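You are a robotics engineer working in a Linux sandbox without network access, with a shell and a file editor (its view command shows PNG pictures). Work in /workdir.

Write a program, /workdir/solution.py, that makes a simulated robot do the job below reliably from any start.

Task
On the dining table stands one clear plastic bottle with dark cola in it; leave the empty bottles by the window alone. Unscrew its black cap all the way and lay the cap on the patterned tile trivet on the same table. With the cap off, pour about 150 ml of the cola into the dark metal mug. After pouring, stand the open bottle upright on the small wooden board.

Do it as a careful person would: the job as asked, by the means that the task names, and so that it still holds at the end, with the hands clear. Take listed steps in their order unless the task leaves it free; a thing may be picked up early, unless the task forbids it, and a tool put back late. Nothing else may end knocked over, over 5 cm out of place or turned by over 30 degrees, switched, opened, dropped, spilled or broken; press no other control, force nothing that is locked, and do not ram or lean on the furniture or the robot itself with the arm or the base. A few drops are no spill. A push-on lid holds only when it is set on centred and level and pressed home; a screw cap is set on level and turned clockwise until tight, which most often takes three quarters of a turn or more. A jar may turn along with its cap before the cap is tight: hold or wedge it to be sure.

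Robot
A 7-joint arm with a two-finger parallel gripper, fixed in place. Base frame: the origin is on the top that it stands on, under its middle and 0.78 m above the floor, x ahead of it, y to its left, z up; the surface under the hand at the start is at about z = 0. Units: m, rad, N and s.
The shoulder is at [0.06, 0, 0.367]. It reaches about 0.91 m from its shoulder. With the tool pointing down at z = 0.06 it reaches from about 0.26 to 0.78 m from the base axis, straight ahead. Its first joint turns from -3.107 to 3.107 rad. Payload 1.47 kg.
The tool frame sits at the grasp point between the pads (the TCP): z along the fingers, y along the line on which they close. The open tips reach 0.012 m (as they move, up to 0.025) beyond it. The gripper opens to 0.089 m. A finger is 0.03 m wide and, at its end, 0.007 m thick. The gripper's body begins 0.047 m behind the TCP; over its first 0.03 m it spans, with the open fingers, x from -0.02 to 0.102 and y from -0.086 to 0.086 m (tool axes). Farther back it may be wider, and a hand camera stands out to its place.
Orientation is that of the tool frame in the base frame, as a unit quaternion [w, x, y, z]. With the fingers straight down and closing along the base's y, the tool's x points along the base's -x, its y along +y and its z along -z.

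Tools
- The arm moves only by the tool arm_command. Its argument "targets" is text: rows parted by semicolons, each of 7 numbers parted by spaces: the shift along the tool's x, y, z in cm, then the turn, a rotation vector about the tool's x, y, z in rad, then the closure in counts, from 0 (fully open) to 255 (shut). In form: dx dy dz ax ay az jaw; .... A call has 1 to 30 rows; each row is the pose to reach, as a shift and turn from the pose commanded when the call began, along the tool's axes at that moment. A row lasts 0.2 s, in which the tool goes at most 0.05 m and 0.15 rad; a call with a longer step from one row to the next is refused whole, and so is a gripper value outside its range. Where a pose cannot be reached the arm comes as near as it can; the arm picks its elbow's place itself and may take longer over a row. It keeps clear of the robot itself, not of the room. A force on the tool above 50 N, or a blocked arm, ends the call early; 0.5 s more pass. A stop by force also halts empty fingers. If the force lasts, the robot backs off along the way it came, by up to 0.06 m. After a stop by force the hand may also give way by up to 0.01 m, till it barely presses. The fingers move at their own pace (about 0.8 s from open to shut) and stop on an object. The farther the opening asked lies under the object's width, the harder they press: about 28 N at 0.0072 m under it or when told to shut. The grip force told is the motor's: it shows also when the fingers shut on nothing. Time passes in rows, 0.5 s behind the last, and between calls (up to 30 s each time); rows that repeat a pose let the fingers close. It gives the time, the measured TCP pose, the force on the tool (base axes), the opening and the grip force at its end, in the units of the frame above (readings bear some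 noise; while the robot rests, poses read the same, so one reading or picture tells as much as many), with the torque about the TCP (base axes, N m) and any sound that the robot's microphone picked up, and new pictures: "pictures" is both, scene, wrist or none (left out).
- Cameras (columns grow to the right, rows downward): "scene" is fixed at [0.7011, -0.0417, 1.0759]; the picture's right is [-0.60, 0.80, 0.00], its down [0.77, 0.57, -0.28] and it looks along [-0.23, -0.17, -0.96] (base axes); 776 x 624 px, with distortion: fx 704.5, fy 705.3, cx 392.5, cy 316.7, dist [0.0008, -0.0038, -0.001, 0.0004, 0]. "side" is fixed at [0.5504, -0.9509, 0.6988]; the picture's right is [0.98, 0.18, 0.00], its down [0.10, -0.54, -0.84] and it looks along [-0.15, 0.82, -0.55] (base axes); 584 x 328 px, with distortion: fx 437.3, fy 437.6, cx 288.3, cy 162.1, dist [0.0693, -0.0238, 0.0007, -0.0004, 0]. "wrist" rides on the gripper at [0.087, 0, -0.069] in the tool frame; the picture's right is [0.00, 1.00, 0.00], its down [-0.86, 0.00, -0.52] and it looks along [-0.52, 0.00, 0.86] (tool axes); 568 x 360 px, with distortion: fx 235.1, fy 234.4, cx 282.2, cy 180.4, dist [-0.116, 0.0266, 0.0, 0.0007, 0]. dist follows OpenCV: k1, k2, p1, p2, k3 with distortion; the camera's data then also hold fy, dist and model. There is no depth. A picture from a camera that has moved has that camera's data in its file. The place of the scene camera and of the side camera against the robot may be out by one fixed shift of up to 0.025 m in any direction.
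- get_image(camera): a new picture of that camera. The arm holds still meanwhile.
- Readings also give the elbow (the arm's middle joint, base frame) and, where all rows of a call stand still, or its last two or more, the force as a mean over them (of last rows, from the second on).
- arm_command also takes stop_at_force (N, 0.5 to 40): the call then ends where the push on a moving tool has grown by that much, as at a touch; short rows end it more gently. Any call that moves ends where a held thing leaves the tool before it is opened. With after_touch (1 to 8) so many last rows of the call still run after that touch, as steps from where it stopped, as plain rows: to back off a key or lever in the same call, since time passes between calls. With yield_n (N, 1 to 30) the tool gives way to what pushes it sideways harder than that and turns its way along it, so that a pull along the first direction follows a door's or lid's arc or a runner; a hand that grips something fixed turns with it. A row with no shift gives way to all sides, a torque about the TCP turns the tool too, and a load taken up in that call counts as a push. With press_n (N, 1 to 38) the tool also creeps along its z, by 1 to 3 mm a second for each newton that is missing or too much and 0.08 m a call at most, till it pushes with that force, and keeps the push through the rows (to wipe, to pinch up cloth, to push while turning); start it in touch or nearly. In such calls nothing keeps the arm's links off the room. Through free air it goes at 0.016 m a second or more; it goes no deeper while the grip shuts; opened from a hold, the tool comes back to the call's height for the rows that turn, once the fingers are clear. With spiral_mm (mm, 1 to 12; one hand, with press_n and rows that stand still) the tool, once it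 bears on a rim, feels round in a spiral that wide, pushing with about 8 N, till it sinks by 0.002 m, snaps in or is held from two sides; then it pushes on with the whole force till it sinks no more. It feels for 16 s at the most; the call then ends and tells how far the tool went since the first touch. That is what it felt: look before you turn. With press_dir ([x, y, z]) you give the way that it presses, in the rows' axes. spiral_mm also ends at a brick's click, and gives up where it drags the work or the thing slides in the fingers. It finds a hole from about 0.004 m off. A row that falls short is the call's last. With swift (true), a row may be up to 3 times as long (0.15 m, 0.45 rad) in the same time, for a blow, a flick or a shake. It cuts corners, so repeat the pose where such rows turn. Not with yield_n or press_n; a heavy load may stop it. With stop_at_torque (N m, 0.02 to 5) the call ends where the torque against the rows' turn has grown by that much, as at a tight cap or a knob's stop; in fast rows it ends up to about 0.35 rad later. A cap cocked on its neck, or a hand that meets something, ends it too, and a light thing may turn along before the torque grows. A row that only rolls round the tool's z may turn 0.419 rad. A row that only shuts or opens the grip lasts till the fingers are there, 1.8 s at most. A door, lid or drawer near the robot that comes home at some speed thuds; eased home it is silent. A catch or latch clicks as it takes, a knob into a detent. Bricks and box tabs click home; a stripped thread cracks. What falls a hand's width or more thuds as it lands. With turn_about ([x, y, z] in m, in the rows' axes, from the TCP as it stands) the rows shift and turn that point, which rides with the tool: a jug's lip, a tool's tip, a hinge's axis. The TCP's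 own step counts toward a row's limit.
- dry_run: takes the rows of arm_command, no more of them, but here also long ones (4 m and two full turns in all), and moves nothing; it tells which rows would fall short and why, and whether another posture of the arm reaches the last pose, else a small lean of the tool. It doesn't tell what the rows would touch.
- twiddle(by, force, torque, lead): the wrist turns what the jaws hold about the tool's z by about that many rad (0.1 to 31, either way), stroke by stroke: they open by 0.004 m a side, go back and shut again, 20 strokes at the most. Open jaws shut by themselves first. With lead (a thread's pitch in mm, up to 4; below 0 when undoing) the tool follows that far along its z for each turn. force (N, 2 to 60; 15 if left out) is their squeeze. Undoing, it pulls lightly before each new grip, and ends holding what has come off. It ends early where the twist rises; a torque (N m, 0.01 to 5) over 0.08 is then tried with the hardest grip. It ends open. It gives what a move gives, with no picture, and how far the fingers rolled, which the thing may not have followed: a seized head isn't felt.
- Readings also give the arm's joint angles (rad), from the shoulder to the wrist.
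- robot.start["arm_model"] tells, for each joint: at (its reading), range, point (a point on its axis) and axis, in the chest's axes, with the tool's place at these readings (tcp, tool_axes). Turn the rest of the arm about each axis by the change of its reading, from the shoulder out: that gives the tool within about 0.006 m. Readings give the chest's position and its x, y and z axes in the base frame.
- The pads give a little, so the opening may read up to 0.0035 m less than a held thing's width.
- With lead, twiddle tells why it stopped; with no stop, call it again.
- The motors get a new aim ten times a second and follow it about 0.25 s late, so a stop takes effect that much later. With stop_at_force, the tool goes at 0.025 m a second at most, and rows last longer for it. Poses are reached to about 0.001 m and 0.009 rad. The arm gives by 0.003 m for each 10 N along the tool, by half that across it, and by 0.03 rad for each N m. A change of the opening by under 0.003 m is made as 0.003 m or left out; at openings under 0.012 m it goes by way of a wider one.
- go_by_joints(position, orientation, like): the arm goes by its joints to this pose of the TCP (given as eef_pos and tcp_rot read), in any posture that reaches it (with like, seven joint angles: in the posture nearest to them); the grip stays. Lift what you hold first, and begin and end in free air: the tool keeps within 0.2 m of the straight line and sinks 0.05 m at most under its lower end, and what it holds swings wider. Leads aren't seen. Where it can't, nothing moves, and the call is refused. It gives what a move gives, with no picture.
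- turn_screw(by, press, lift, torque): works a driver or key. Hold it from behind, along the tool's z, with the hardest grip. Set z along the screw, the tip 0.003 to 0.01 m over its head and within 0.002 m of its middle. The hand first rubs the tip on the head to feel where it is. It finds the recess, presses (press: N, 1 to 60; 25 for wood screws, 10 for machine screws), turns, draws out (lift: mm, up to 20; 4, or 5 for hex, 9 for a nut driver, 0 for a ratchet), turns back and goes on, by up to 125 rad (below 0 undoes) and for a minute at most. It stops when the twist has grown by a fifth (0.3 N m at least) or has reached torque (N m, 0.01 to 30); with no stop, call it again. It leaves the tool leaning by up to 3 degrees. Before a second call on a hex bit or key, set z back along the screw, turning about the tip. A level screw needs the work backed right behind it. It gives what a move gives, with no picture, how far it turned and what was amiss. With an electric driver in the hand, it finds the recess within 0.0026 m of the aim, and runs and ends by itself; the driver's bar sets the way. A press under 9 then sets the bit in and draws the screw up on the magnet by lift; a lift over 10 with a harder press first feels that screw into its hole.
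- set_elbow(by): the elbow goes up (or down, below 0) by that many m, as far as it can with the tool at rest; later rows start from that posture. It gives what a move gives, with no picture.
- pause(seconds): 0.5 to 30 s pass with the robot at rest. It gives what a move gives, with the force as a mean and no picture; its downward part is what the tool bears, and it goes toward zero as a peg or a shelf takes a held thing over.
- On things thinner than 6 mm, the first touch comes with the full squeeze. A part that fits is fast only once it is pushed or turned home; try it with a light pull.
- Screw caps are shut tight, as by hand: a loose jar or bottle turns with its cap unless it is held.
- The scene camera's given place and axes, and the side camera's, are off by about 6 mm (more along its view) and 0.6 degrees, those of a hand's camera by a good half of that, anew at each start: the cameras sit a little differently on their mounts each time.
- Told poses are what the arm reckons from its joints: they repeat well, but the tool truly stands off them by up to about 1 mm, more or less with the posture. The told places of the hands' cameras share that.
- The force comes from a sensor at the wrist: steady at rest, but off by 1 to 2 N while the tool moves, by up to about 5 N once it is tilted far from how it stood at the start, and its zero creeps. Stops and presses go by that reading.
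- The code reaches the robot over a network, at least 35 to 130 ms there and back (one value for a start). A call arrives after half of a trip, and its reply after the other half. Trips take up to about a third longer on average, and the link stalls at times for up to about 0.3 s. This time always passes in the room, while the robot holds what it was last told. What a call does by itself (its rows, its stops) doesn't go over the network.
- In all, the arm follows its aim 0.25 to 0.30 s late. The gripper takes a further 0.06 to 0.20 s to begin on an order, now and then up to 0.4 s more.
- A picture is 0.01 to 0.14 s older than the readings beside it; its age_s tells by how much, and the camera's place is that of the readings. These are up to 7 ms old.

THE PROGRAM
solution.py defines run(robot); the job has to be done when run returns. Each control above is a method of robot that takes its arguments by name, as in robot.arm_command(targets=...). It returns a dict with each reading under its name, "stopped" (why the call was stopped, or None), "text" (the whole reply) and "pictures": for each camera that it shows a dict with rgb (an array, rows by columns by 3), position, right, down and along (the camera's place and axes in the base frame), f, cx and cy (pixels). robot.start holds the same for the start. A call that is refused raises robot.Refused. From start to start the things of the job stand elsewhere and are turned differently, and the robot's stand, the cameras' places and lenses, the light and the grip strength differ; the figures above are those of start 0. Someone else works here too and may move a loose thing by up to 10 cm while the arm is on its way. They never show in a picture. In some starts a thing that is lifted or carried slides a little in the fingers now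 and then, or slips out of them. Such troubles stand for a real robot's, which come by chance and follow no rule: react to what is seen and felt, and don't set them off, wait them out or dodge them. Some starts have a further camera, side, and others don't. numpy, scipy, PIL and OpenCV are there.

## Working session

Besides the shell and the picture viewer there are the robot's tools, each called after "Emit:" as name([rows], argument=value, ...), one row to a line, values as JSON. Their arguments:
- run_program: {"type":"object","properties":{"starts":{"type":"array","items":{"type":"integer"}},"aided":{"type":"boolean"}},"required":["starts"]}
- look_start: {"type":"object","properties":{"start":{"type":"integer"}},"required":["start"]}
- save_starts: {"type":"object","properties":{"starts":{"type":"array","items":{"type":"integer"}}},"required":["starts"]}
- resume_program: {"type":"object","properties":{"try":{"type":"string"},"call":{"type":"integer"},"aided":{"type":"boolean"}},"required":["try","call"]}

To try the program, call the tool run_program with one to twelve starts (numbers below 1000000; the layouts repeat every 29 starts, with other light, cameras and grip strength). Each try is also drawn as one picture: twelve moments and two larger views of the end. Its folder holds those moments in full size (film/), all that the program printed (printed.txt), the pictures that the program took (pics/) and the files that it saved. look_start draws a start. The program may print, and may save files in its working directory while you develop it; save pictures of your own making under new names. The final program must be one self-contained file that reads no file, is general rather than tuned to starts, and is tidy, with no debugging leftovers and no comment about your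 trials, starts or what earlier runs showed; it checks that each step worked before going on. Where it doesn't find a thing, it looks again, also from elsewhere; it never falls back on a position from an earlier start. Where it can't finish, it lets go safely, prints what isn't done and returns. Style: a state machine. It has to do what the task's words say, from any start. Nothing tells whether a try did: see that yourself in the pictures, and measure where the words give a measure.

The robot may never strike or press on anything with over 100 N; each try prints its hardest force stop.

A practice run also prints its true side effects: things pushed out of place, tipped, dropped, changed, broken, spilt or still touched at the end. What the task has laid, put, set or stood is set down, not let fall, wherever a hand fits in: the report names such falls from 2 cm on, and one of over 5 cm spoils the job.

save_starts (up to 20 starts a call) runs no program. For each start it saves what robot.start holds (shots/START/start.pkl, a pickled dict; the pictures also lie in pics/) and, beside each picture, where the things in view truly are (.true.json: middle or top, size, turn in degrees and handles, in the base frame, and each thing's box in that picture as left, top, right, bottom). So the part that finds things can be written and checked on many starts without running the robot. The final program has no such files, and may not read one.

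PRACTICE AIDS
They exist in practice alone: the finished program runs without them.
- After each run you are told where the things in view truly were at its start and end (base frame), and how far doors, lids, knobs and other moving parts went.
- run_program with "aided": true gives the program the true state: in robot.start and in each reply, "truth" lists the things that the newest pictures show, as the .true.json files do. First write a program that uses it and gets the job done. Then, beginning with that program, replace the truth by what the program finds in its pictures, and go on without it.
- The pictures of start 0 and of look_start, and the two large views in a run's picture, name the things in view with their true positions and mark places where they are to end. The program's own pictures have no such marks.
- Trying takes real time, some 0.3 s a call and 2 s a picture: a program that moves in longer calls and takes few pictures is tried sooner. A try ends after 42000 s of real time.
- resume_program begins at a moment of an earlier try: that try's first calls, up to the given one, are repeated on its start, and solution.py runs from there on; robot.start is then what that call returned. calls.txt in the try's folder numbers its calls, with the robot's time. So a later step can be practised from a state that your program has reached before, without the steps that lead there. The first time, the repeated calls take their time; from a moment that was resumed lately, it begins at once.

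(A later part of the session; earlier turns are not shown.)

```bash
cd /workdir; cat src/60_job.py; cat dev/build.sh dev/dbg.py dev/level.py dev/base.py
```

```text
# ------------------------------------------------------------------ the job


class Job:
    """The state machine. Each state is a method that returns the next state, or None at the end."""

    def __init__(self, robot):
        self.hand = Hand(robot)
        self.model = self.hand.model
        self.eyes = Eyes(self.hand)
        scene = View(robot.start["pictures"]["scene"])
        self.middle = scene.origin - scene.axes[2] * scene.origin[2] / scene.axes[2, 2]
        self.spots = {}         # name -> (x, y, yaw)
        self.scene_error = {}   # name -> how far beside its place the scene camera shows the thing
        self.missed = 0         # surveys in a row that did not show everything
        self.zero = np.zeros(3)
        self.push = 25
        self.weight = 0.0
        self.poured = 0.0
        self.cap_off = self.cap_laid = self.bottle_stood = False

    def run(self):
        state, visits = self.survey, Counter()
        try:
            while state:
                name = state.__name__
                visits[name] += 1
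                if visits[name] > (12 if name == "survey" else 5):
                    raise Stuck(f"the step {name} keeps failing")
                print(f"{self.hand.time:6.1f} s  {name}")
                state = state()
        except (Stuck, self.hand.robot.Refused) as trouble:
            print("Giving up:", trouble)
            self.let_go()
        print("Not done: " + ", ".join(self.to_do()) if self.to_do() else "Done.")

    def to_do(self):
        steps = {"unscrew the cap": self.cap_off, "lay the cap on the trivet": self.cap_laid,
                 "pour 150 ml into the mug": self.poured > 0.8 * DOSE,
                 "stand the bottle on the board": self.bottle_stood}
        return [step for step, done in steps.items() if not done]

    # ---- looking

    def seek(self, thing, views):
        """Finds a thing round its last place, or anywhere if that is not known."""
        near, reach = (self.spots[thing.name], SHIFT_REACH) if thing.name in self.spots else (self.middle, 0.6)
        spot = find(thing, views, near, reach, self.look_alike(thing))
        if spot is None:
            return False
        if thing is not OPEN_BOTTLE or apart(spot, near) > 0.015:   # else the fingers knew its place better
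            self.spots[thing.name] = spot
        return True

    def look_alike(self, thing):
        """The place of the thing that `thing` could be mistaken for."""
        return self.spots.get({"bottle": "mug", "mug": "bottle"}.get(thing.name))

    def match_cameras(self, thing, pairs):
        """Learns the scene camera's error at a thing from pictures of both cameras."""
        spot, errors = self.spots[thing.name], []
        for wrist, scene in pairs:
            true, shown = find(thing, [wrist], spot, 0.03), find(thing, [scene], spot, 0.07)
            if true is not None and shown is not None:
                errors.append((shown - true) * [1, 1, 0])
        if errors:
            self.scene_error[thing.name] = np.mean(errors, 0)

    def has_moved(self, thing):
        """Looks with the scene camera whether someone has moved the thing, and notes where to."""
        if thing.name not in self.scene_error:
            return False
        spot, error = self.spots[thing.name], self.scene_error[thing.name]
        shown = find(thing, [self.eyes.scene()], spot + error, SHIFT_REACH)
        if shown is None or apart(shown - error, spot) < 0.008:
            return False
        self.spots[thing.name] = shown - error
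        return True

    def obstacles(self):
        mug, base = self.spots["mug"], self.model.shoulder
        return [(mug, MUG_RADIUS, MUG_TOP), (mug, HANDLE_REACH, HANDLE_TOP), (base, 0.09, 0.45), (base, 0.2, 0.1)]

    def choose(self, ways, later=()):
        """The best of the ways from the present posture, or None."""
        best = best_way(self.model, np.tile(self.hand.joints, (len(ways), 1)), ways, later, self.obstacles())
        return None if best is None else ways[best]

    def survey(self):
        """Looks the table over with empty fingers, and takes up the first step that is not done."""
        self.hand.rise(0.33)
        aside, radius = [(0.0, 0.36), (0.4, 0.46), (-0.4, 0.46)][self.missed % 3]
        pairs = []
        for bearing in self.model.bearing(self.middle) + aside + np.array([0.45, -0.15, -0.75]):
            self.hand.hover(at_height(self.model.shoulder, 0.5) + radius * heading(bearing))
            pairs.append((self.eyes.wrist(), self.eyes.scene()))
        things = [OPEN_BOTTLE if self.cap_off else CAPPED_BOTTLE, MUG, BOARD, TRIVET] + [CAP] * self.cap_off
        lost = [thing.name for thing in things if not self.seek(thing, [wrist for wrist, _ in pairs])]
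        self.missed = self.missed + 1 if lost else 0
        if self.missed > 3:
            raise Stuck("cannot find the " + ", ".join(lost))
        if lost:
            self.spots = {name: spot for name, spot in self.spots.items() if name not in lost}
            return self.survey
        for thing in (MUG, BOARD):
            self.match_cameras(thing, pairs)
        if not self.cap_off:
            return self.grip_cap
        self.cap_laid = apart(self.spots["cap"], self.spots["trivet"]) < TRIVET_RADIUS - 2 * CAP_RADIUS
        self.bottle_stood = on_board(self.spots["bottle"], self.spots["board"])
        if not self.cap_laid:
            return self.fetch_cap
        return self.grip_bottle if self.to_do() else None

    # ---- the cap

    def grip_cap(self):
        """Sights the cap from two opposite sides, which cancels the camera's error, and takes hold."""
        hand, spot = self.hand, self.spots["bottle"]
        hand.hover(at_height(spot, CAP_TOP + 0.048), TWIST + np.pi)
        first = find(CAPPED_BOTTLE, [self.eyes.wrist()], spot, 0.04)
        for _ in range(2):
            hand.roll(np.pi / 2)
        second = find(CAPPED_BOTTLE, [self.eyes.wrist()], spot, 0.04)
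        if first is None or second is None or apart(first, second) > 0.025:
            return self.survey
        self.eyes.mount += hand.axes.T @ (first - second) / 2
        self.spots["bottle"] = (first + second) / 2
        hand.move(at_height(self.spots["bottle"], hand.place[2]), self.upright())
        hand.weigh()
        self.zero = hand.force
        if hand.move(at_height(self.spots["bottle"], CAP_TOP), step=0.005, stop_at_force=2 * TOUCH):
            hand.grip(SHUT)
            if hand.holds(2 * CAP_RADIUS):
                return self.loosen_cap
        hand.grip(OPEN)
        return self.survey

    def upright(self):
        """The tool's present turn, with the fingers exactly down."""
        return tool_down(np.arctan2(-self.hand.axes[1, 0], -self.hand.axes[0, 0]))

    def press_centred(self, push):
        """Pushes the bottle down, giving way sideways till it stands flat on its whole foot."""
        hand = self.hand
        for _ in range(10):
            aim = (hand.place + self.spots["bottle"]) / 2 + 0.0002 * (hand.force - self.zero)
            hand.move(at_height(aim, hand.place[2]), self.upright(), rest=2, press_n=push)
            felt = hand.force - self.zero
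            if np.hypot(felt[0], felt[1]) < 1.5 and abs(felt[2] - push) < 3:
                break

    def loosen_cap(self):
        """Breaks the cap loose while the push holds the bottle fast on its mat."""
        self.press_centred(self.push)
        for _ in range(2):
            self.hand.roll(-0.35)
        self.press_centred(3)
        return self.unscrew_cap

    def unscrew_cap(self):
        """Turns the cap well past the end of its thread, then tries whether it lifts off."""
        hand = self.hand
        for _ in range(4):
            if hand.joints[6] < -0.9:
                hand.grip(AJAR)
                for _ in range(2):
                    hand.roll(2.0)
                hand.grip(SHUT)
            hand.move(at_height(self.spots["bottle"], hand.place[2] + 0.0003), self.upright())
            hand.roll(-1.8, press_n=3)
        seat = hand.place
        hand.move(seat + 0.01 * UP, step=0.005)
        if not hand.holds(2 * CAP_RADIUS) or hand.weigh() + self.zero[2] > 2:
            hand.move(seat, step=0.003)
            hand.grip(OPEN)
            self.push = 35
            return self.survey
        self.cap_off = True
        return self.lay_cap

    def lay_cap(self):
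        hand = self.hand
        hand.rise(0.3, step=0.01)
        way = self.choose(reach_down_ways(self.model, self.spots["trivet"], 0.037, 0.03))
        if way is None:
            raise Stuck("cannot reach the trivet")
        (high, axes), (low, _) = way.poses
        aimed = self.spots["trivet"]
        for height in (high[2], 0.15):
            hand.move(at_height(low, height), axes)
            self.seek(TRIVET, [self.eyes.wrist()])
            if apart(self.spots["trivet"], aimed) > 0.02:
                return self.lay_cap
        hand.move(low + 0.03 * UP)
        hand.touch_down(low[2] - 0.012)
        hand.grip(OPEN)
        self.spots["cap"] = at_height(low, 0)
        return self.survey

    def fetch_cap(self):
        raise Stuck("the cap is not on the trivet")

    # ---- the bottle

    def grip_bottle(self):
        """Comes at the bottle from the side that suits pouring and setting down, and lifts it."""
        hand, model, spot = self.hand, self.model, self.spots["bottle"]
        ways = grasp_ways(model, spot)
        postures = np.array([model.sideways(*way.poses[0], np.sign(way.choice)) for way in ways])
        later = [pour_ways(model, self.spots["mug"]), stand_ways(model, self.spots["board"])]
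        best = best_way(model, postures, ways, later, self.obstacles() + [(self.spots["cap"], 0.03, 0.04)])
        if best is None:
            raise Stuck("cannot reach the bottle from the side")
        high, _, (hold, axes), _ = ways[best].poses
        hand.swing(*high, postures[best])
        for back in (STAND_OFF, LAST_LOOK):
            hand.move(hold - back * axes[:, 2], axes)
            seen = find(OPEN_BOTTLE, [self.eyes.wrist()], spot, 0.04)
            if seen is None or apart(seen, spot) > 0.02:
                return self.back_off
            hold = hold + axes[:, 1] * (axes[:, 1] @ (seen - hold))
        hand.move(hold - 0.05 * axes[:, 2], axes)
        if not hand.move(hold, axes, step=0.005, stop_at_force=2 * TOUCH):
            return self.back_off
        empty = hand.weigh()
        hand.grip(SHUT)
        if not hand.holds(2 * BOTTLE_RADIUS):
            return self.back_off
        hand.rise(hold[2] + 0.015, step=0.005)
        self.weight = hand.weigh() - empty
        hand.rise(CARRY_HEIGHT, step=0.02)
        if not hand.holds(2 * BOTTLE_RADIUS):
            return self.back_off
        return self.stand_bottle if self.poured > 0.8 * DOSE else self.pour

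    def back_off(self):
        """Opens the level hand, draws it back and takes it up."""
        hand = self.hand
        hand.grip(OPEN)
        hand.move(hand.place - LAST_LOOK * hand.axes[:, 2], step=0.015)
        hand.rise(SAFE_HEIGHT)
        return self.survey

    def tilt(self, way, first, last):
        """Tilts the bottle over the mug from one angle to another, in degrees."""
        angles = np.linspace(first, last, int(np.ceil(abs(last - first) / 3.5)) + 1)[1:]
        self.hand.follow([pour_pose(*way.choice, angle) for angle in angles])

    def pour(self):
        hand = self.hand
        self.has_moved(MUG)
        way = self.choose(pour_ways(self.model, self.spots["mug"]),
                          [stand_ways(self.model, self.spots["board"])])
        if way is None:
            return self.put_back
        hand.move(*way.poses[0], step=0.02)
        self.tilt(way, 0, DRY_TILT)
        tilt = DRY_TILT if self.has_moved(MUG) else self.dose(way)
        self.tilt(way, tilt, 0)
        if not hand.holds(2 * BOTTLE_RADIUS):
            return self.back_off
        return self.stand_bottle if self.poured > 0.8 * DOSE else self.pour

    def dose(self, way):
        """Pours what is missing, by weight. Gives the tilt at which it ends, with the flow stopped.

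        The sensor's zero creeps and depends on the tilt, so the bottle is weighed shortly before the
        flow begins and again, at that same tilt, after it.
        """
        hand, wanted = self.hand, DOSE - self.poured
        tilt, weights = DRY_TILT, [hand.weigh(0.5)] * 6
        while np.mean(weights[-6:-3]) - weights[-1] < 0.3 and tilt < FULL_TILT:
            self.tilt(way, tilt, tilt + 1.5)
            tilt += 1.5
            weights.append(hand.weigh(0.5))
        rest, full = tilt - 6, np.mean(weights[-6:-3])
        times, losses = [hand.time - 2, hand.time], [full - weights[-2], full - weights[-1]]
        while tilt < FULL_TILT and hand.holds(2 * BOTTLE_RADIUS):
            rate = np.polyfit(times[-4:], losses[-4:], 1)[0]
            left = wanted - losses[-1] - AFTER_RUN * rate
            if left < 1.1 * rate:
                time.sleep(np.clip(left / max(rate, 0.01), 0, 1.1))
                break
            if rate < 0.05 + 0.1 * left:
                self.tilt(way, tilt, tilt + 1)
                tilt += 1
            losses.append(full - hand.weigh(0.5))
            times.append(hand.time)
        self.tilt(way, tilt, rest)
        self.poured += full - hand.weigh()
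        print(f"          poured {150 * self.poured / DOSE:.0f} ml")
        return rest

    def stand_bottle(self):
        hand = self.hand
        self.has_moved(BOARD)
        way = self.choose(stand_ways(self.model, self.spots["board"]))
        if way is None:
            return self.put_back
        hand.move(*way.poses[0], step=0.02)
        if self.has_moved(BOARD) or self.has_moved(MUG):
            return self.stand_bottle
        return self.set_down(way)

    def put_back(self):
        """Stands the bottle where it was, to take it again from a better side."""
        way = self.choose(stand_ways(self.model, self.spots["bottle"], MAT_TOP))
        if way is None:
            raise Stuck("cannot set the bottle down")
        self.hand.move(*way.poses[0], step=0.02)
        return self.set_down(way)

    def set_down(self, way):
        hand, (stand, axes) = self.hand, way.poses[1]
        hand.move(stand + 0.04 * UP, axes, step=0.02)
        if not hand.touch_down(stand[2] - 0.03) and hand.holds(2 * BOTTLE_RADIUS):
            raise Stuck("the bottle meets nothing to stand on")
        self.spots["bottle"] = way.choice
        return self.back_off

    def let_go(self):
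        pass


def on_board(spot, board):
    offset = turn(-UP * board[2]) @ (spot - board)
    return all(np.abs(offset[:2]) < np.array(BOARD_HALF) - BOTTLE_RADIUS)


def run(robot):
    Job(robot).run()
#!/bin/bash
cd /workdir; cat src/*.py > solution.py; for f in "$@"; do cat dev/$f.py >> solution.py; done; python3 -c "import ast;ast.parse(open('solution.py').read())"


# ---- dev only
_out = print
def print(*a):
    with open('log.txt', 'a') as f: _out(*a, file=f)
    if str(a[0]).startswith(('Giving', 'Not done', 'Done', '          poured')): _out(str(a[0]).strip(), *a[1:])
np.set_printoptions(precision=4, suppress=True, linewidth=200)
_find = find
def find(thing, views, near, reach, taken=None):
    g = _find(thing._replace(sure=-9), views, near, reach, taken); s = match(thing.signs, views, g[None])[0]
    print('      find', thing.name, len(views), 'reach', reach, g, '%.2f' % s, 'd=%.3f' % apart(g, near), '' if s >= thing.sure else 'MISS')
    return g if s >= thing.sure else None
_read = Hand.read
def _rd(self, reply):
    _read(self, reply); self.n = getattr(self, 'n', -1) + 1
    import sys as _s
    f = _s._getframe(1); names = []
    while f and len(names) < 5 and f.f_code.co_name != 'run': names.append(f.f_code.co_name); f = f.f_back
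    print('   .', self.time, '<'.join(n for n in names if n not in ('follow',)), self.place, 'F', self.force, 'M', reply['moment'], 'w', self.opening, reply['grasp_force'], 'q', self.joints.round(2), (self.stopped or '')[:70], reply.get('sound') or '')
Hand.read = _rd
_tilt = Job.tilt
def _tl(self, way, a, b):
    _tilt(self, way, a, b); print('      tilt %.1f -> %.1f' % (b, np.degrees(np.arccos((self.hand.axes @ tool_sideways(0).T @ UP)[2]))))
Job.tilt = _tl
_bo = Job.back_off
def back_off(self):
    _r = self.hand.rise
    def rise(*a, **k):
        self.eyes.picture('wrist'); print('      LEVELPIC mount', self.eyes.mount, 'spot', self.spots.get('bottle'), 'weight', self.weight); self.hand.rise = _r; return _r(*a, **k)
    self.hand.rise = rise
    return _bo(self)
Job.back_off = back_off
exec(open('/workdir/dev/base.py').read())
import re,os
def level(path,spot,base,mount):
    d=loadpic(path); R=np.array([d['right'],d['down'],d['along']])
    y=R[0]; z=R[2]*0.857+R[1]*-0.515; z/=np.linalg.norm(z); x=np.cross(y,z)
    v=View(d,np.c_[x,y,z]@mount)
    g=find(OPEN_BOTTLE._replace(sure=-1),[v],spot,0.02); u=(v.origin-g)*[1,1,0]; u/=np.linalg.norm(u)
    g=g+u*(u@(spot-g))
    f=np.arctan2(u[1],u[0]); zs=np.arange(0.0,0.24,0.0005); an=f+np.radians(np.arange(-60,61,1.))
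    r=np.interp(zs,[0,.172,.228],[.0395,.0395,.019])
    P=np.stack([g[0]+r[:,None]*np.cos(an),g[1]+r[:,None]*np.sin(an),base+zs[:,None]+0*an],-1)
    im=cv2.remap(d['rgb'],v.project(P),None,cv2.INTER_LINEAR); L=np.log(im.astype(np.float32).mean(2)+8)
    L=cv2.GaussianBlur(L,(0,0),1.0)
    step=np.zeros(len(zs)); step[4:-4]=np.percentile(L[8:]-L[:-8],30,axis=1)
    foot=zs[np.argmax(np.where((zs>0.015)&(zs<0.04),step,-9))]
    k=np.argmax(np.where((zs>0.05)&(zs<0.21),step,-9))
    out=(255*(im[...,::-1]/255.)**0.5).astype(np.uint8).copy(); out[k,:12]=(0,0,255); out[k,-12:]=(0,0,255)
    return zs[k],foot,step[k],out[::-1].copy()
def side_pics(run):
    out=[]
    for f in sorted(glob.glob(run+'/pics/*_wrist.json')):
        d=json.load(open(f))
        if d['along'][2]>0.1 and d['position'][2]<0.13: out.append((f[:-5],d))
    return out
def measure(run):
    txt=open(run+('/log.txt' if os.path.exists(run+'/log.txt') else '/printed.txt')).read(); m=re.findall(r'LEVELPIC mount \[(.*?)\] spot \[(.*?)\] weight (\S+)',txt)
    if not m: return None
    mount=np.array(m[-1][0].split(),float); P=side_pics(run)
    def spot(d,back):
        R=np.array([d['right'],d['down'],d['along']]); y=R[0]; z=R[2]*0.857+R[1]*-0.515; z/=np.linalg.norm(z); x=np.cross(y,z)
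        return (np.array(d['position'])-0.087*x+(0.069+back)*z)*[1,1,0]
    first=[p for p in P if p[1]['position'][2]<0.095][0]; last=P[-1]
    a=level(first[0],spot(first[1],0.09),0.005,mount); b=level(last[0],spot(last[1],0.094),0.012,mount)
    return a,b,float(m[-1][2]),re.findall(r'poured (\S+) ml',txt)
if __name__=='__main__':
    ims=[];lab=[]
    for run in sys.argv[1:]:
        r=measure(run)
        if r is None: print(run,'no level'); continue
        a,b,w,p=r; print(run,'weight %.2f'%w,'level %.4f -> %.4f (foot %.4f %.4f; step %.2f %.2f) drop %.1f mm = %.0f ml'%(a[0],b[0],a[1],b[1],a[2],b[2],1000*(a[0]-b[0]),1e6*(a[0]-b[0])*np.pi*0.039**2),'weighed',p)
        ims+=[a[3],b[3]]; lab+=[run.split('start')[-1],'']
    mont(ims,'/workdir/view/level.png',min(12,len(ims)),None,lab)
import sys,time,json,pickle,glob; sys.path.insert(0,'/workdir/dev')
from data import *
from mont import mont
exec(''.join(open(f).read() for f in sorted(glob.glob('/workdir/src/*.py'))))
np.set_printoptions(precision=3,suppress=True,linewidth=170)
def loadpic(p):
    d=json.load(open(p+'.json')); d['rgb']=cv2.imread(p+'.png')[...,::-1].copy(); return d
def sc(thing,views,g): return float(match(thing.signs,views,g[None])[0]) if g is not None else -1
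```

```bash
cd /workdir; ls runs; for s in 34; do echo == $s; grep -v "find " runs/013_start$s/printed.txt | awk '/grip_bottle/{f=1} f' | sed -e 's/ q \[.*\]//' | cut -c1-170 | head -330; done
```

```text
003_start0
004_start0
005_start0
006_start0
007_start0
008_start1
009_start1
010_start1
011_start0
011_start10
011_start11
011_start12
011_start2
011_start3
011_start4
011_start5
011_start6
011_start7
011_start8
011_start9
012_start1
013_start29
013_start32
013_start34
013_start36
013_start37
013_start38
013_start39
013_start40
013_start41
013_start42
013_start53
013_start55
== 34
  96.7 s  grip_bottle
   . 102.7 swing<grip_bottle [ 0.6017 -0.0368  0.4196] F [-2.2  1.3  0. ] M [0.0, -0.01, -0.44] w 0.0887 0.1  
   . 105.9 move<grip_bottle [ 0.6018 -0.0382  0.1786] F [-2.4  1.2 -0.2] M [0.02, -0.03, -0.42] w 0.0887 0.1  
   . 107.5 move<grip_bottle [0.6614 0.0278 0.1576] F [-2.   0.3 -0.3] M [0.04, -0.04, -0.31] w 0.0887 0.0  
   . 108.6 move<grip_bottle [0.6883 0.0567 0.1507] F [-2.2  1.2  0.1] M [-0.01, -0.01, -0.41] w 0.0887 0.2  
   . 111.2 move<grip_bottle [0.7226 0.0911 0.1404] F [-1.9  0.9 -0.1] M [0.01, -0.02, -0.36] w 0.0887 0.1  
   . 112.9 weigh<grip_bottle [0.7224 0.0906 0.1403] F [-2.11  0.89 -0.12] M [0.01, -0.01, -0.35] w 0.0887 0.0  
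   . 114.6 move<grip<grip_bottle [0.7224 0.0908 0.1405] F [-1.8   0.32  0.02] M [0.13, -0.02, -0.42] w 0.0772 27.0  
   . 115.8 move<rise<grip_bottle [0.7221 0.0909 0.1537] F [-1.7  1.1 -7.2] M [-0.01, 0.03, -0.37] w 0.0772 28.0  
   . 117.4 weigh<grip_bottle [0.7225 0.0909 0.1541] F [-1.9   0.98 -7.39] M [-0.01, 0.0, -0.4] w 0.0772 27.9  
   . 120.0 move<rise<grip_bottle [0.7233 0.0904 0.3402] F [-1.7  0.6 -7.8] M [0.02, -0.01, -0.31] w 0.0772 28.0  
 120.0 s  pour
   . 126.1 move<pour [0.3137 0.2604 0.3414] F [-0.7 -0.3 -7.4] M [-0.04, 0.03, -0.2] w 0.0772 27.5  
   . 129.9 tilt<_tl<pour [0.3954 0.2951 0.2244] F [-1.1 -0.2 -7.2] M [-0.24, 0.37, -0.25] w 0.0768 27.3  
      tilt 55.0 -> 54.6
   . 131.3 weigh<dose<pour [0.3942 0.2955 0.2241] F [-1.27 -0.11 -7.31] M [-0.2, 0.38, -0.25] w 0.0768 26.9  
   . 132.1 tilt<_tl<dose<pour [0.3965 0.2966 0.2209] F [-1.3 -0.1 -7.2] M [-0.24, 0.39, -0.27] w 0.0768 27.1  
      tilt 56.5 -> 56.6
   . 133.2 weigh<dose<pour [0.3964 0.2965 0.2211] F [-1.21 -0.19 -7.25] M [-0.23, 0.39, -0.26] w 0.0768 27.2  
   . 134.0 tilt<_tl<dose<pour [0.3976 0.2969 0.2165] F [-1.3 -0.5 -7.1] M [-0.24, 0.39, -0.3] w 0.0768 27.0  
      tilt 58.0 -> 58.0
   . 135.1 weigh<dose<pour [0.3973 0.2969 0.2164] F [-1.17 -0.37 -7.2 ] M [-0.23, 0.4, -0.25] w 0.0768 27.6  
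   . 136.0 tilt<_tl<dose<pour [0.3982 0.2978 0.2123] F [-1.1 -0.3 -7.3] M [-0.23, 0.4, -0.26] w 0.0768 27.2  
      tilt 59.5 -> 59.6
   . 137.1 weigh<dose<pour [0.3985 0.2976 0.2125] F [-1.12 -0.31 -7.38] M [-0.24, 0.4, -0.29] w 0.0768 26.6  
   . 138.0 tilt<_tl<dose<pour [0.3998 0.2983 0.2088] F [-1.5 -0.2 -6.9] M [-0.26, 0.37, -0.32] w 0.0768 27.0  
      tilt 61.0 -> 60.9
   . 139.1 weigh<dose<pour [0.3995 0.2982 0.2089] F [-1.25 -0.23 -7.2 ] M [-0.26, 0.4, -0.29] w 0.0768 27.1  
   . 139.9 tilt<_tl<dose<pour [0.4008 0.299  0.2045] F [-1.3 -0.2 -7.2] M [-0.23, 0.39, -0.29] w 0.0768 26.9  
      tilt 62.5 -> 62.3
   . 141.0 weigh<dose<pour [0.4007 0.2993 0.2042] F [-1.28 -0.05 -7.32] M [-0.21, 0.41, -0.27] w 0.0768 27.5  
   . 141.8 tilt<_tl<dose<pour [0.4019 0.2985 0.2003] F [-1.6 -0.1 -7.1] M [-0.27, 0.39, -0.31] w 0.0768 27.2  
      tilt 64.0 -> 64.3
   . 142.9 weigh<dose<pour [0.4018 0.2985 0.2005] F [-1.21 -0.14 -7.26] M [-0.23, 0.41, -0.28] w 0.0768 27.2  
   . 143.7 tilt<_tl<dose<pour [0.4025 0.3    0.197 ] F [-1.  -0.1 -6.8] M [-0.31, 0.39, -0.24] w 0.0768 26.6  
      tilt 65.5 -> 65.1
   . 144.8 weigh<dose<pour [0.4023 0.2998 0.197 ] F [-1.17 -0.2  -7.06] M [-0.27, 0.4, -0.26] w 0.0768 27.4  
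   . 145.8 tilt<_tl<dose<pour [0.4036 0.2993 0.192 ] F [-1.2  0.  -7.1] M [-0.26, 0.41, -0.27] w 0.0768 26.8  
      tilt 67.0 -> 67.3
   . 146.8 weigh<dose<pour [0.4033 0.2993 0.1923] F [-1.27 -0.08 -7.35] M [-0.23, 0.42, -0.26] w 0.0768 27.3  
   . 147.7 tilt<_tl<dose<pour [0.4045 0.2996 0.1888] F [-1.  -0.3 -7.1] M [-0.27, 0.41, -0.24] w 0.0768 26.9  
      tilt 68.5 -> 68.5
   . 148.8 weigh<dose<pour [0.4044 0.2995 0.1889] F [-1.08 -0.11 -7.16] M [-0.26, 0.42, -0.24] w 0.0768 27.3  
   . 149.6 tilt<_tl<dose<pour [0.4042 0.3008 0.184 ] F [-1.2 -0.2 -7.4] M [-0.24, 0.44, -0.25] w 0.0768 26.8  
      tilt 70.0 -> 69.9
   . 150.7 weigh<dose<pour [0.4043 0.301  0.1842] F [-1.17 -0.2  -7.04] M [-0.28, 0.4, -0.29] w 0.0768 27.1  
   . 151.4 tilt<_tl<dose<pour [0.4055 0.3002 0.1848] F [-1.3  0.2 -7.3] M [-0.24, 0.4, -0.28] w 0.0768 26.5  
      tilt 71.5 -> 71.7
   . 152.5 weigh<dose<pour [0.4053 0.3003 0.1846] F [-1.3  -0.04 -7.33] M [-0.24, 0.41, -0.29] w 0.0768 27.0  
   . 153.3 tilt<_tl<dose<pour [0.4066 0.3008 0.185 ] F [-0.9 -0.5 -7.4] M [-0.19, 0.38, -0.27] w 0.0768 27.6  
      tilt 73.0 -> 72.8
   . 154.4 weigh<dose<pour [0.4064 0.3007 0.1851] F [-1.23 -0.48 -7.27] M [-0.21, 0.41, -0.32] w 0.0768 27.4  
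   . 155.2 tilt<_tl<dose<pour [0.4064 0.3007 0.1846] F [-1.3 -0.2 -7.2] M [-0.25, 0.4, -0.28] w 0.0768 27.4  
      tilt 74.5 -> 74.2
   . 156.3 weigh<dose<pour [0.4064 0.3007 0.1847] F [-1.3  -0.09 -7.12] M [-0.25, 0.4, -0.31] w 0.0768 26.6  
   . 157.3 tilt<_tl<dose<pour [0.4067 0.3013 0.1851] F [-0.8 -0.3 -7. ] M [-0.25, 0.38, -0.21] w 0.0768 26.9  
      tilt 76.0 -> 76.2
   . 158.4 weigh<dose<pour [0.4068 0.3013 0.1851] F [-1.07  0.03 -7.21] M [-0.24, 0.39, -0.22] w 0.0768 27.3  
   . 159.2 tilt<_tl<dose<pour [0.4067 0.3012 0.1846] F [-1.3  0.2 -7.3] M [-0.21, 0.39, -0.28] w 0.0768 27.6  
      tilt 77.5 -> 77.6
   . 160.3 weigh<dose<pour [0.4067 0.3012 0.1847] F [-1.1   0.1  -7.24] M [-0.24, 0.38, -0.26] w 0.0768 27.2  
   . 161.1 tilt<_tl<dose<pour [0.4074 0.3015 0.1848] F [-1.3 -0.3 -7.4] M [-0.19, 0.39, -0.28] w 0.0768 26.6  
      tilt 79.0 -> 78.8
   . 162.2 weigh<dose<pour [0.4074 0.3015 0.1849] F [-1.2  -0.17 -7.31] M [-0.21, 0.39, -0.27] w 0.0768 26.9  
   . 163.0 tilt<_tl<dose<pour [0.408  0.3018 0.1861] F [-1.  -0.3 -7.3] M [-0.21, 0.39, -0.25] w 0.0768 27.6  
      tilt 80.5 -> 80.6
   . 164.1 weigh<dose<pour [0.4082 0.3019 0.1861] F [-1.04 -0.28 -7.24] M [-0.18, 0.38, -0.22] w 0.0768 27.3  
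   . 164.9 tilt<_tl<dose<pour [0.4079 0.3017 0.1868] F [-1.4 -0.5 -7.3] M [-0.21, 0.36, -0.31] w 0.0768 27.3  
      tilt 82.0 -> 82.0
   . 166.0 weigh<dose<pour [0.408  0.3017 0.1867] F [-1.13 -0.27 -7.21] M [-0.2, 0.36, -0.3] w 0.0768 26.6  
   . 166.8 tilt<_tl<dose<pour [0.4076 0.3017 0.1891] F [-1.1  0.  -6.9] M [-0.22, 0.36, -0.25] w 0.0768 27.0  
      tilt 83.5 -> 83.4
   . 167.8 weigh<dose<pour [0.4075 0.3016 0.189 ] F [-1.   -0.09 -6.93] M [-0.22, 0.35, -0.25] w 0.0768 27.1  
   . 168.9 weigh<dose<pour [0.4075 0.3016 0.189 ] F [-1.01 -0.05 -6.83] M [-0.24, 0.34, -0.29] w 0.0768 27.4  
   . 169.7 tilt<_tl<dose<pour [0.4075 0.3015 0.1896] F [-1.   0.1 -7.4] M [-0.13, 0.35, -0.25] w 0.0768 27.1  
      tilt 84.5 -> 84.6
   . 170.8 weigh<dose<pour [0.4076 0.3015 0.1896] F [-1.19  0.04 -7.34] M [-0.13, 0.35, -0.29] w 0.0768 26.6  
   . 171.6 tilt<_tl<dose<pour [0.4076 0.3015 0.1904] F [-0.7 -0.4 -6.9] M [-0.16, 0.32, -0.2] w 0.0768 27.0  
      tilt 85.5 -> 85.6
   . 172.7 weigh<dose<pour [0.4076 0.3015 0.1904] F [-0.95 -0.4  -6.81] M [-0.13, 0.33, -0.23] w 0.0768 27.0  
   . 173.5 tilt<_tl<dose<pour [0.4083 0.3019 0.1922] F [-1.  -0.1 -6.3] M [-0.19, 0.31, -0.25] w 0.0768 27.2  
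      tilt 86.5 -> 86.8
   . 174.6 weigh<dose<pour [0.4082 0.3017 0.1919] F [-1.27 -0.05 -6.37] M [-0.16, 0.3, -0.31] w 0.0768 26.6  
   . 175.7 weigh<dose<pour [0.4082 0.3018 0.1919] F [-1.26 -0.09 -6.19] M [-0.14, 0.3, -0.32] w 0.0768 27.2  
   . 176.9 tilt<_tl<dose<pour [0.4073 0.3007 0.1847] F [-1.  -0.1 -6.2] M [-0.16, 0.36, -0.25] w 0.0768 27.3  
      tilt 77.5 -> 77.3
   . 178.7 weigh<dose<pour [0.4074 0.3008 0.1848] F [-1.13 -0.01 -6.07] M [-0.2, 0.35, -0.22] w 0.0768 26.9  
          poured 118 ml
   . 184.0 tilt<_tl<pour [0.3139 0.2622 0.3403] F [-1.1 -0.1 -5.5] M [-0.13, 0.03, -0.21] w 0.0768 26.9  
      tilt 0.0 -> 0.4
 184.0 s  pour
   . 186.0 move<pour [0.3142 0.2618 0.3398] F [-0.8 -0.4 -6.4] M [-0.05, 0.04, -0.22] w 0.0768 26.3  
   . 189.8 tilt<_tl<pour [0.3951 0.2962 0.2248] F [-1.  -0.2 -5.8] M [-0.24, 0.37, -0.24] w 0.0768 26.9  
      tilt 55.0 -> 54.4
   . 191.1 weigh<dose<pour [0.395  0.2962 0.2247] F [-1.31 -0.12 -6.11] M [-0.19, 0.37, -0.28] w 0.0768 26.8  
   . 192.1 tilt<_tl<dose<pour [0.3957 0.2965 0.2212] F [-1.2 -0.3 -5.8] M [-0.23, 0.37, -0.27] w 0.0768 26.9  
      tilt 56.5 -> 56.8
   . 193.1 weigh<dose<pour [0.3955 0.2965 0.2213] F [-1.11 -0.12 -5.94] M [-0.24, 0.37, -0.23] w 0.0768 26.9  
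   . 194.7 tilt<_tl<dose<pour [0.3979 0.2975 0.2163] F [-1.3 -0.3 -5.9] M [-0.23, 0.37, -0.29] w 0.0768 26.5  
      tilt 58.0 -> 58.1
   . 195.8 weigh<dose<pour [0.3978 0.2975 0.2161] F [-1.2  -0.23 -6.09] M [-0.23, 0.38, -0.27] w 0.0768 26.7  
   . 197.4 tilt<_tl<dose<pour [0.3988 0.298  0.2125] F [-0.8  0.1 -6. ] M [-0.22, 0.38, -0.19] w 0.0768 27.1  
      tilt 59.5 -> 59.6
   . 198.5 weigh<dose<pour [0.3988 0.298  0.2125] F [-1.02  0.14 -5.96] M [-0.19, 0.38, -0.24] w 0.0768 26.5  
   . 199.3 tilt<_tl<dose<pour [0.4    0.2973 0.209 ] F [-1.  -0.2 -6.3] M [-0.19, 0.39, -0.24] w 0.0768 27.4  
      tilt 61.0 -> 60.6
   . 200.4 weigh<dose<pour [0.4    0.2974 0.2092] F [-0.91 -0.25 -6.18] M [-0.2, 0.4, -0.25] w 0.0768 27.0  
   . 201.2 tilt<_tl<dose<pour [0.4002 0.2988 0.2047] F [-1.3 -0.3 -6. ] M [-0.23, 0.39, -0.28] w 0.0768 27.3  
      tilt 62.5 -> 62.6
   . 202.2 weigh<dose<pour [0.4001 0.2988 0.2045] F [-1.11 -0.25 -6.02] M [-0.17, 0.4, -0.23] w 0.0768 27.0  
   . 203.1 tilt<_tl<dose<pour [0.4018 0.2982 0.2004] F [-1.5  0.2 -6.3] M [-0.18, 0.39, -0.3] w 0.0768 27.0  
      tilt 64.0 -> 64.0
   . 204.1 weigh<dose<pour [0.4014 0.2984 0.2005] F [-1.25  0.09 -6.14] M [-0.19, 0.39, -0.28] w 0.0768 26.8  
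   . 204.9 tilt<_tl<dose<pour [0.4028 0.3    0.1963] F [-1.1  0.2 -6. ] M [-0.23, 0.4, -0.22] w 0.0768 27.1  
      tilt 65.5 -> 65.5
   . 206.0 weigh<dose<pour [0.403  0.2995 0.1965] F [-1.25 -0.01 -5.99] M [-0.23, 0.38, -0.3] w 0.0768 27.2  
   . 206.8 tilt<_tl<dose<pour [0.4036 0.2999 0.1921] F [-0.5  0.1 -5.8] M [-0.24, 0.39, -0.17] w 0.0768 26.8  
      tilt 67.0 -> 67.0
   . 207.9 weigh<dose<pour [0.4032 0.3    0.1924] F [-0.87  0.18 -5.99] M [-0.24, 0.39, -0.19] w 0.0768 26.9  
   . 208.7 tilt<_tl<dose<pour [0.4041 0.3002 0.1892] F [-0.9  0.  -5.6] M [-0.27, 0.38, -0.22] w 0.0768 27.1  
      tilt 68.5 -> 68.5
   . 209.8 weigh<dose<pour [0.4038 0.3003 0.189 ] F [-1.11 -0.08 -5.85] M [-0.24, 0.39, -0.28] w 0.0768 27.3  
   . 210.6 tilt<_tl<dose<pour [0.4054 0.2996 0.1843] F [-1.1  0.1 -6. ] M [-0.21, 0.39, -0.25] w 0.0768 27.3  
      tilt 70.0 -> 70.0
   . 211.7 weigh<dose<pour [0.405  0.2998 0.1844] F [-1.01  0.2  -5.97] M [-0.23, 0.4, -0.25] w 0.0768 26.9  
   . 212.4 tilt<_tl<dose<pour [0.4055 0.3011 0.184 ] F [-0.8 -0.3 -5.9] M [-0.23, 0.38, -0.22] w 0.0768 26.5  
      tilt 71.5 -> 71.4
   . 213.5 weigh<dose<pour [0.4055 0.3009 0.184 ] F [-0.73 -0.12 -5.89] M [-0.24, 0.38, -0.21] w 0.0768 26.8  
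   . 214.3 tilt<_tl<dose<pour [0.4052 0.301  0.1849] F [-1.3 -0.1 -5.7] M [-0.24, 0.37, -0.29] w 0.0768 27.6  
      tilt 73.0 -> 73.0
   . 215.4 weigh<dose<pour [0.4052 0.301  0.1848] F [-1.2  -0.13 -5.85] M [-0.21, 0.39, -0.28] w 0.0768 27.0  
   . 216.2 tilt<_tl<dose<pour [0.4064 0.3004 0.1849] F [-0.6 -0.1 -5.4] M [-0.29, 0.36, -0.19] w 0.0768 27.1  
      tilt 74.5 -> 74.7
   . 217.3 weigh<dose<pour [0.4064 0.3004 0.1849] F [-0.71  0.11 -5.56] M [-0.27, 0.37, -0.22] w 0.0768 27.1  
   . 218.3 tilt<_tl<dose<pour [0.4047 0.3008 0.1887] F [-1.2 -0.1 -6.2] M [-0.17, 0.39, -0.27] w 0.0768 27.0  
      tilt 68.5 -> 68.4
   . 219.9 weigh<dose<pour [0.4049 0.3008 0.1887] F [-0.97 -0.05 -6.08] M [-0.21, 0.39, -0.22] w 0.0768 26.6  
          poured 104 ml
   . 224.5 tilt<_tl<pour [0.314  0.2612 0.3403] F [-0.4 -0.2 -6. ] M [-0.08, 0.03, -0.15] w 0.0768 27.0  
      tilt 0.0 -> 0.7
 224.5 s  pour
   . 226.1 move<pour [0.3145 0.2621 0.3398] F [-0.7 -0.3 -5.7] M [-0.11, 0.01, -0.19] w 0.0768 27.0  
   . 229.9 tilt<_tl<pour [0.3943 0.2957 0.2246] F [-1.3 -0.1 -5.6] M [-0.29, 0.37, -0.27] w 0.0768 26.9  
      tilt 55.0 -> 54.6
   . 231.2 weigh<dose<pour [0.3939 0.296  0.2243] F [-0.77  0.04 -5.75] M [-0.25, 0.39, -0.18] w 0.0768 26.7  
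   . 232.1 tilt<_tl<dose<pour [0.3972 0.2962 0.2212] F [-0.7 -0.1 -6.2] M [-0.24, 0.4, -0.2] w 0.0768 27.0  
      tilt 56.5 -> 56.5
   . 233.2 weigh<dose<pour [0.3972 0.2962 0.2214] F [-0.91  0.14 -5.68] M [-0.23, 0.4, -0.21] w 0.0768 27.0  
   . 234.0 tilt<_tl<dose<pour [0.397  0.2975 0.2168] F [-0.7 -0.3 -6. ] M [-0.22, 0.41, -0.23] w 0.0768 27.2  
      tilt 58.0 -> 57.8
   . 235.1 weigh<dose<pour [0.3967 0.2975 0.2165] F [-0.85 -0.3  -5.73] M [-0.27, 0.4, -0.24] w 0.0768 27.0  
   . 236.0 tilt<_tl<dose<pour [0.3982 0.2969 0.2128] F [-1.1  0.1 -5.7] M [-0.27, 0.4, -0.26] w 0.0768 27.5  
      tilt 59.5 -> 59.7
   . 237.0 weigh<dose<pour [0.3978 0.297  0.2129] F [-1.08 -0.01 -5.74] M [-0.28, 0.39, -0.26] w 0.0768 27.2  
   . 237.8 tilt<_tl<dose<pour [0.3997 0.2983 0.2079] F [-0.8 -0.2 -5.7] M [-0.27, 0.4, -0.21] w 0.0768 27.4  
      tilt 61.0 -> 61.1
   . 239.0 weigh<dose<pour [0.3998 0.2981 0.208 ] F [-0.76 -0.05 -5.37] M [-0.33, 0.4, -0.19] w 0.0768 27.1  
   . 240.0 tilt<_tl<dose<pour [0.3951 0.2968 0.2255] F [-1.2  0.  -5.6] M [-0.27, 0.37, -0.26] w 0.0768 27.1  
      tilt 55.0 -> 55.0
   . 241.6 weigh<dose<pour [0.3949 0.2969 0.2252] F [-1.   -0.01 -5.57] M [-0.28, 0.38, -0.21] w 0.0768 26.9  
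          poured 120 ml
   . 245.8 tilt<_tl<pour [0.3142 0.2613 0.3404] F [-0.7 -0.5 -5.7] M [-0.12, 0.05, -0.17] w 0.0768 27.7  
      tilt 0.0 -> 0.2
 245.8 s  pour
   . 247.8 move<pour [0.3148 0.2621 0.3403] F [-0.6 -0.5 -5.7] M [-0.1, -0.01, -0.2] w 0.0768 27.2  
   . 251.6 tilt<_tl<pour [0.3951 0.2964 0.2244] F [-0.9  0.1 -5.2] M [-0.3, 0.38, -0.23] w 0.0768 27.6  
      tilt 55.0 -> 54.5
   . 252.9 weigh<dose<pour [0.3946 0.2955 0.2243] F [-0.82 -0.06 -5.7 ] M [-0.28, 0.42, -0.2] w 0.0768 27.7  
   . 253.7 tilt<_tl<dose<pour [0.3958 0.2974 0.221 ] F [-1.   0.1 -5.7] M [-0.27, 0.41, -0.25] w 0.0768 27.5  
      tilt 56.5 -> 56.5
   . 254.8 weigh<dose<pour [0.3956 0.2973 0.221 ] F [-0.96  0.05 -5.53] M [-0.29, 0.42, -0.22] w 0.0768 27.8  
   . 255.6 tilt<_tl<dose<pour [0.3973 0.2969 0.2169] F [-1.2 -0.3 -5.5] M [-0.29, 0.4, -0.29] w 0.0768 27.3  
      tilt 58.0 -> 58.2
   . 256.6 weigh<dose<pour [0.3974 0.2968 0.2168] F [-1.21 -0.22 -5.61] M [-0.27, 0.43, -0.25] w 0.0768 27.1  
   . 257.4 tilt<_tl<dose<pour [0.3985 0.297  0.2123] F [-1.3 -0.4 -5.8] M [-0.27, 0.43, -0.3] w 0.0768 27.1  
      tilt 59.5 -> 59.6
   . 258.5 weigh<dose<pour [0.3984 0.2971 0.2124] F [-1.13 -0.12 -5.65] M [-0.27, 0.42, -0.24] w 0.0768 28.1  
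   . 259.3 tilt<_tl<dose<pour [0.4001 0.299  0.2082] F [-1.2  0.2 -5.2] M [-0.35, 0.42, -0.26] w 0.0768 27.2  
      tilt 61.0 -> 61.0
   . 260.4 weigh<dose<pour [0.4001 0.299  0.2083] F [-1.25  0.19 -5.4 ] M [-0.32, 0.42, -0.26] w 0.0768 26.8  
   . 261.2 tilt<_tl<dose<pour [0.4005 0.2979 0.2047] F [-1.2 -0.1 -6. ] M [-0.25, 0.46, -0.25] w 0.0768 27.6  
      tilt 62.5 -> 62.5
   . 262.3 weigh<dose<pour [0.4005 0.298  0.2044] F [-1.03  0.03 -5.67] M [-0.24, 0.44, -0.26] w 0.0768 27.6  
   . 263.1 tilt<_tl<dose<pour [0.4013 0.2995 0.2008] F [-0.8  0.1 -5.7] M [-0.28, 0.43, -0.2] w 0.0768 26.9  
      tilt 64.0 -> 63.8
   . 264.2 weigh<dose<pour [0.4013 0.2993 0.2009] F [-0.99  0.07 -5.76] M [-0.27, 0.44, -0.23] w 0.0768 27.5  
   . 265.0 tilt<_tl<dose<pour [0.4025 0.2989 0.1965] F [-0.8  0.1 -5.6] M [-0.3, 0.45, -0.2] w 0.0768 27.8  
      tilt 65.5 -> 65.5
   . 266.1 weigh<dose<pour [0.4024 0.299  0.1966] F [-1.07  0.22 -5.68] M [-0.28, 0.45, -0.2] w 0.0768 27.4  
   . 266.9 tilt<_tl<dose<pour [0.4038 0.2994 0.1919] F [-1.3 -0.1 -5.7] M [-0.28, 0.44, -0.28] w 0.0768 27.2  
      tilt 67.0 -> 66.9
   . 267.9 weigh<dose<pour [0.4037 0.2996 0.1921] F [-1.2   0.05 -5.54] M [-0.29, 0.44, -0.26] w 0.0768 27.2  
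   . 268.8 tilt<_tl<dose<pour [0.4037 0.3005 0.1888] F [-1.2  0.  -5.7] M [-0.28, 0.43, -0.26] w 0.0768 26.9  
      tilt 68.5 -> 68.8
   . 269.8 weigh<dose<pour [0.4035 0.3004 0.1888] F [-1.08 -0.01 -5.55] M [-0.3, 0.44, -0.19] w 0.0768 27.1  
   . 270.6 tilt<_tl<dose<pour [0.405  0.2998 0.1839] F [-1.2  0.  -6.2] M [-0.2, 0.46, -0.26] w 0.0768 27.8  
      tilt 70.0 -> 69.7
   . 271.7 weigh<dose<pour [0.4054 0.3001 0.1845] F [-1.29 -0.26 -5.71] M [-0.3, 0.44, -0.3] w 0.0768 27.1  
   . 272.5 tilt<_tl<dose<pour [0.4053 0.3007 0.1844] F [-2.1  0.  -5.4] M [-0.3, 0.43, -0.3] w 0.0768 27.2  
      tilt 71.5 -> 71.7
   . 273.6 weigh<dose<pour [0.4057 0.3003 0.1843] F [-1.28 -0.24 -6.07] M [-0.22, 0.45, -0.29] w 0.0768 27.0  
   . 274.4 tilt<_tl<dose<pour [0.4051 0.3011 0.1854] F [-1.2  0.3 -5.6] M [-0.29, 0.44, -0.26] w 0.0768 26.9  
      tilt 73.0 -> 72.9
   . 275.5 weigh<dose<pour [0.4052 0.3011 0.1853] F [-1.12  0.06 -5.56] M [-0.29, 0.44, -0.25] w 0.0768 27.6  
   . 276.3 tilt<_tl<dose<pour [0.4067 0.3006 0.1851] F [-1.3  0.  -5.7] M [-0.27, 0.43, -0.29] w 0.0768 27.0  
      tilt 74.5 -> 74.5
   . 277.4 weigh<dose<pour [0.4065 0.3006 0.185 ] F [-1.24 -0.04 -5.79] M [-0.23, 0.45, -0.27] w 0.0768 27.1  
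   . 278.3 tilt<_tl<dose<pour [0.4071 0.3011 0.1847] F [-0.9 -0.2 -5.5] M [-0.29, 0.42, -0.24] w 0.0768 27.5  
      tilt 76.0 -> 76.0
   . 279.4 weigh<dose<pour [0.407  0.3011 0.1846] F [-1.1  -0.18 -5.43] M [-0.32, 0.42, -0.26] w 0.0768 26.7  
   . 280.4 tilt<_tl<dose<pour [0.4048 0.3002 0.1842] F [-1.3 -0.2 -5.8] M [-0.25, 0.43, -0.28] w 0.0768 27.1  
      tilt 70.0 -> 70.1
   . 282.0 weigh<dose<pour [0.4049 0.3004 0.1842] F [-0.96 -0.36 -5.64] M [-0.29, 0.43, -0.22] w 0.0768 27.3  
          poured 133 ml
   . 286.7 tilt<_tl<pour [0.3137 0.2626 0.3411] F [-1.1  0.1 -5.8] M [-0.06, 0.05, -0.21] w 0.0768 27.2  
      tilt 0.0 -> 0.8
 286.7 s  stand_bottle
   . 289.6 move<stand_bottle [0.4291 0.4101 0.3374] F [-0.2 -0.5 -6. ] M [-0.06, 0.01, -0.15] w 0.0768 27.1  
   . 292.2 move<set_down<stand_bottle [0.4284 0.4096 0.1865] F [ 0.2 -0.8 -5.5] M [-0.1, -0.01, -0.14] w 0.0768 27.1  
   . 294.8 move<touch_down<set_down<stand_bottle [0.4284 0.4097 0.1733] F [-0.4 -0.6 -3.7] M [-0.07, 0.01, -0.17] w 0.0768 27.4 stopped in row 10: the force on the tool c
   . 296.1 move<touch_down<set_down<stand_bottle [0.4285 0.4095 0.1732] F [-0.5 -0.4 -3. ] M [-0.1, 0.03, -0.14] w 0.0768 27.4 stopped in row 3: the force on the tool cha
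 296.1 s  back_off
   . 297.3 move<grip<back_off<back_off [0.4286 0.4095 0.1733] F [-0.4  -0.59 -0.7 ] M [-0.03, 0.04, -0.22] w 0.0887 0.1  
   . 299.3 move<back_off<back_off [0.4835 0.3409 0.1911] F [-0.2 -0.7  0.6] M [-0.07, 0.01, -0.16] w 0.0887 0.0  
      LEVELPIC mount [-0.0019  0.0019 -0.    ] spot [0.426  0.4132 0.    ] weight 7.27
   . 301.6 move<rise<rise<back_off [0.4835 0.3398 0.4208] F [-0.4 -0.7  0.3] M [-0.02, 0.05, -0.2] w 0.0887 0.1  
 301.6 s  survey
   . 304.3 swing<hover<survey [0.2843 0.2817 0.5007] F [0.  0.3 0.6] M [-0.04, 0.0, -0.01] w 0.0887 0.1  
   . 306.9 swing<hover<survey [0.4039 0.1071 0.4999] F [ 0.2 -0.1  0.4] M [0.03, 0.04, -0.02] w 0.0887 0.0  
   . 308.7 swing<hover<survey [ 0.4035 -0.1063  0.4998] F [-0.1  0.1  0.2] M [-0.02, -0.01, -0.01] w 0.0887 0.0  
Done.
```

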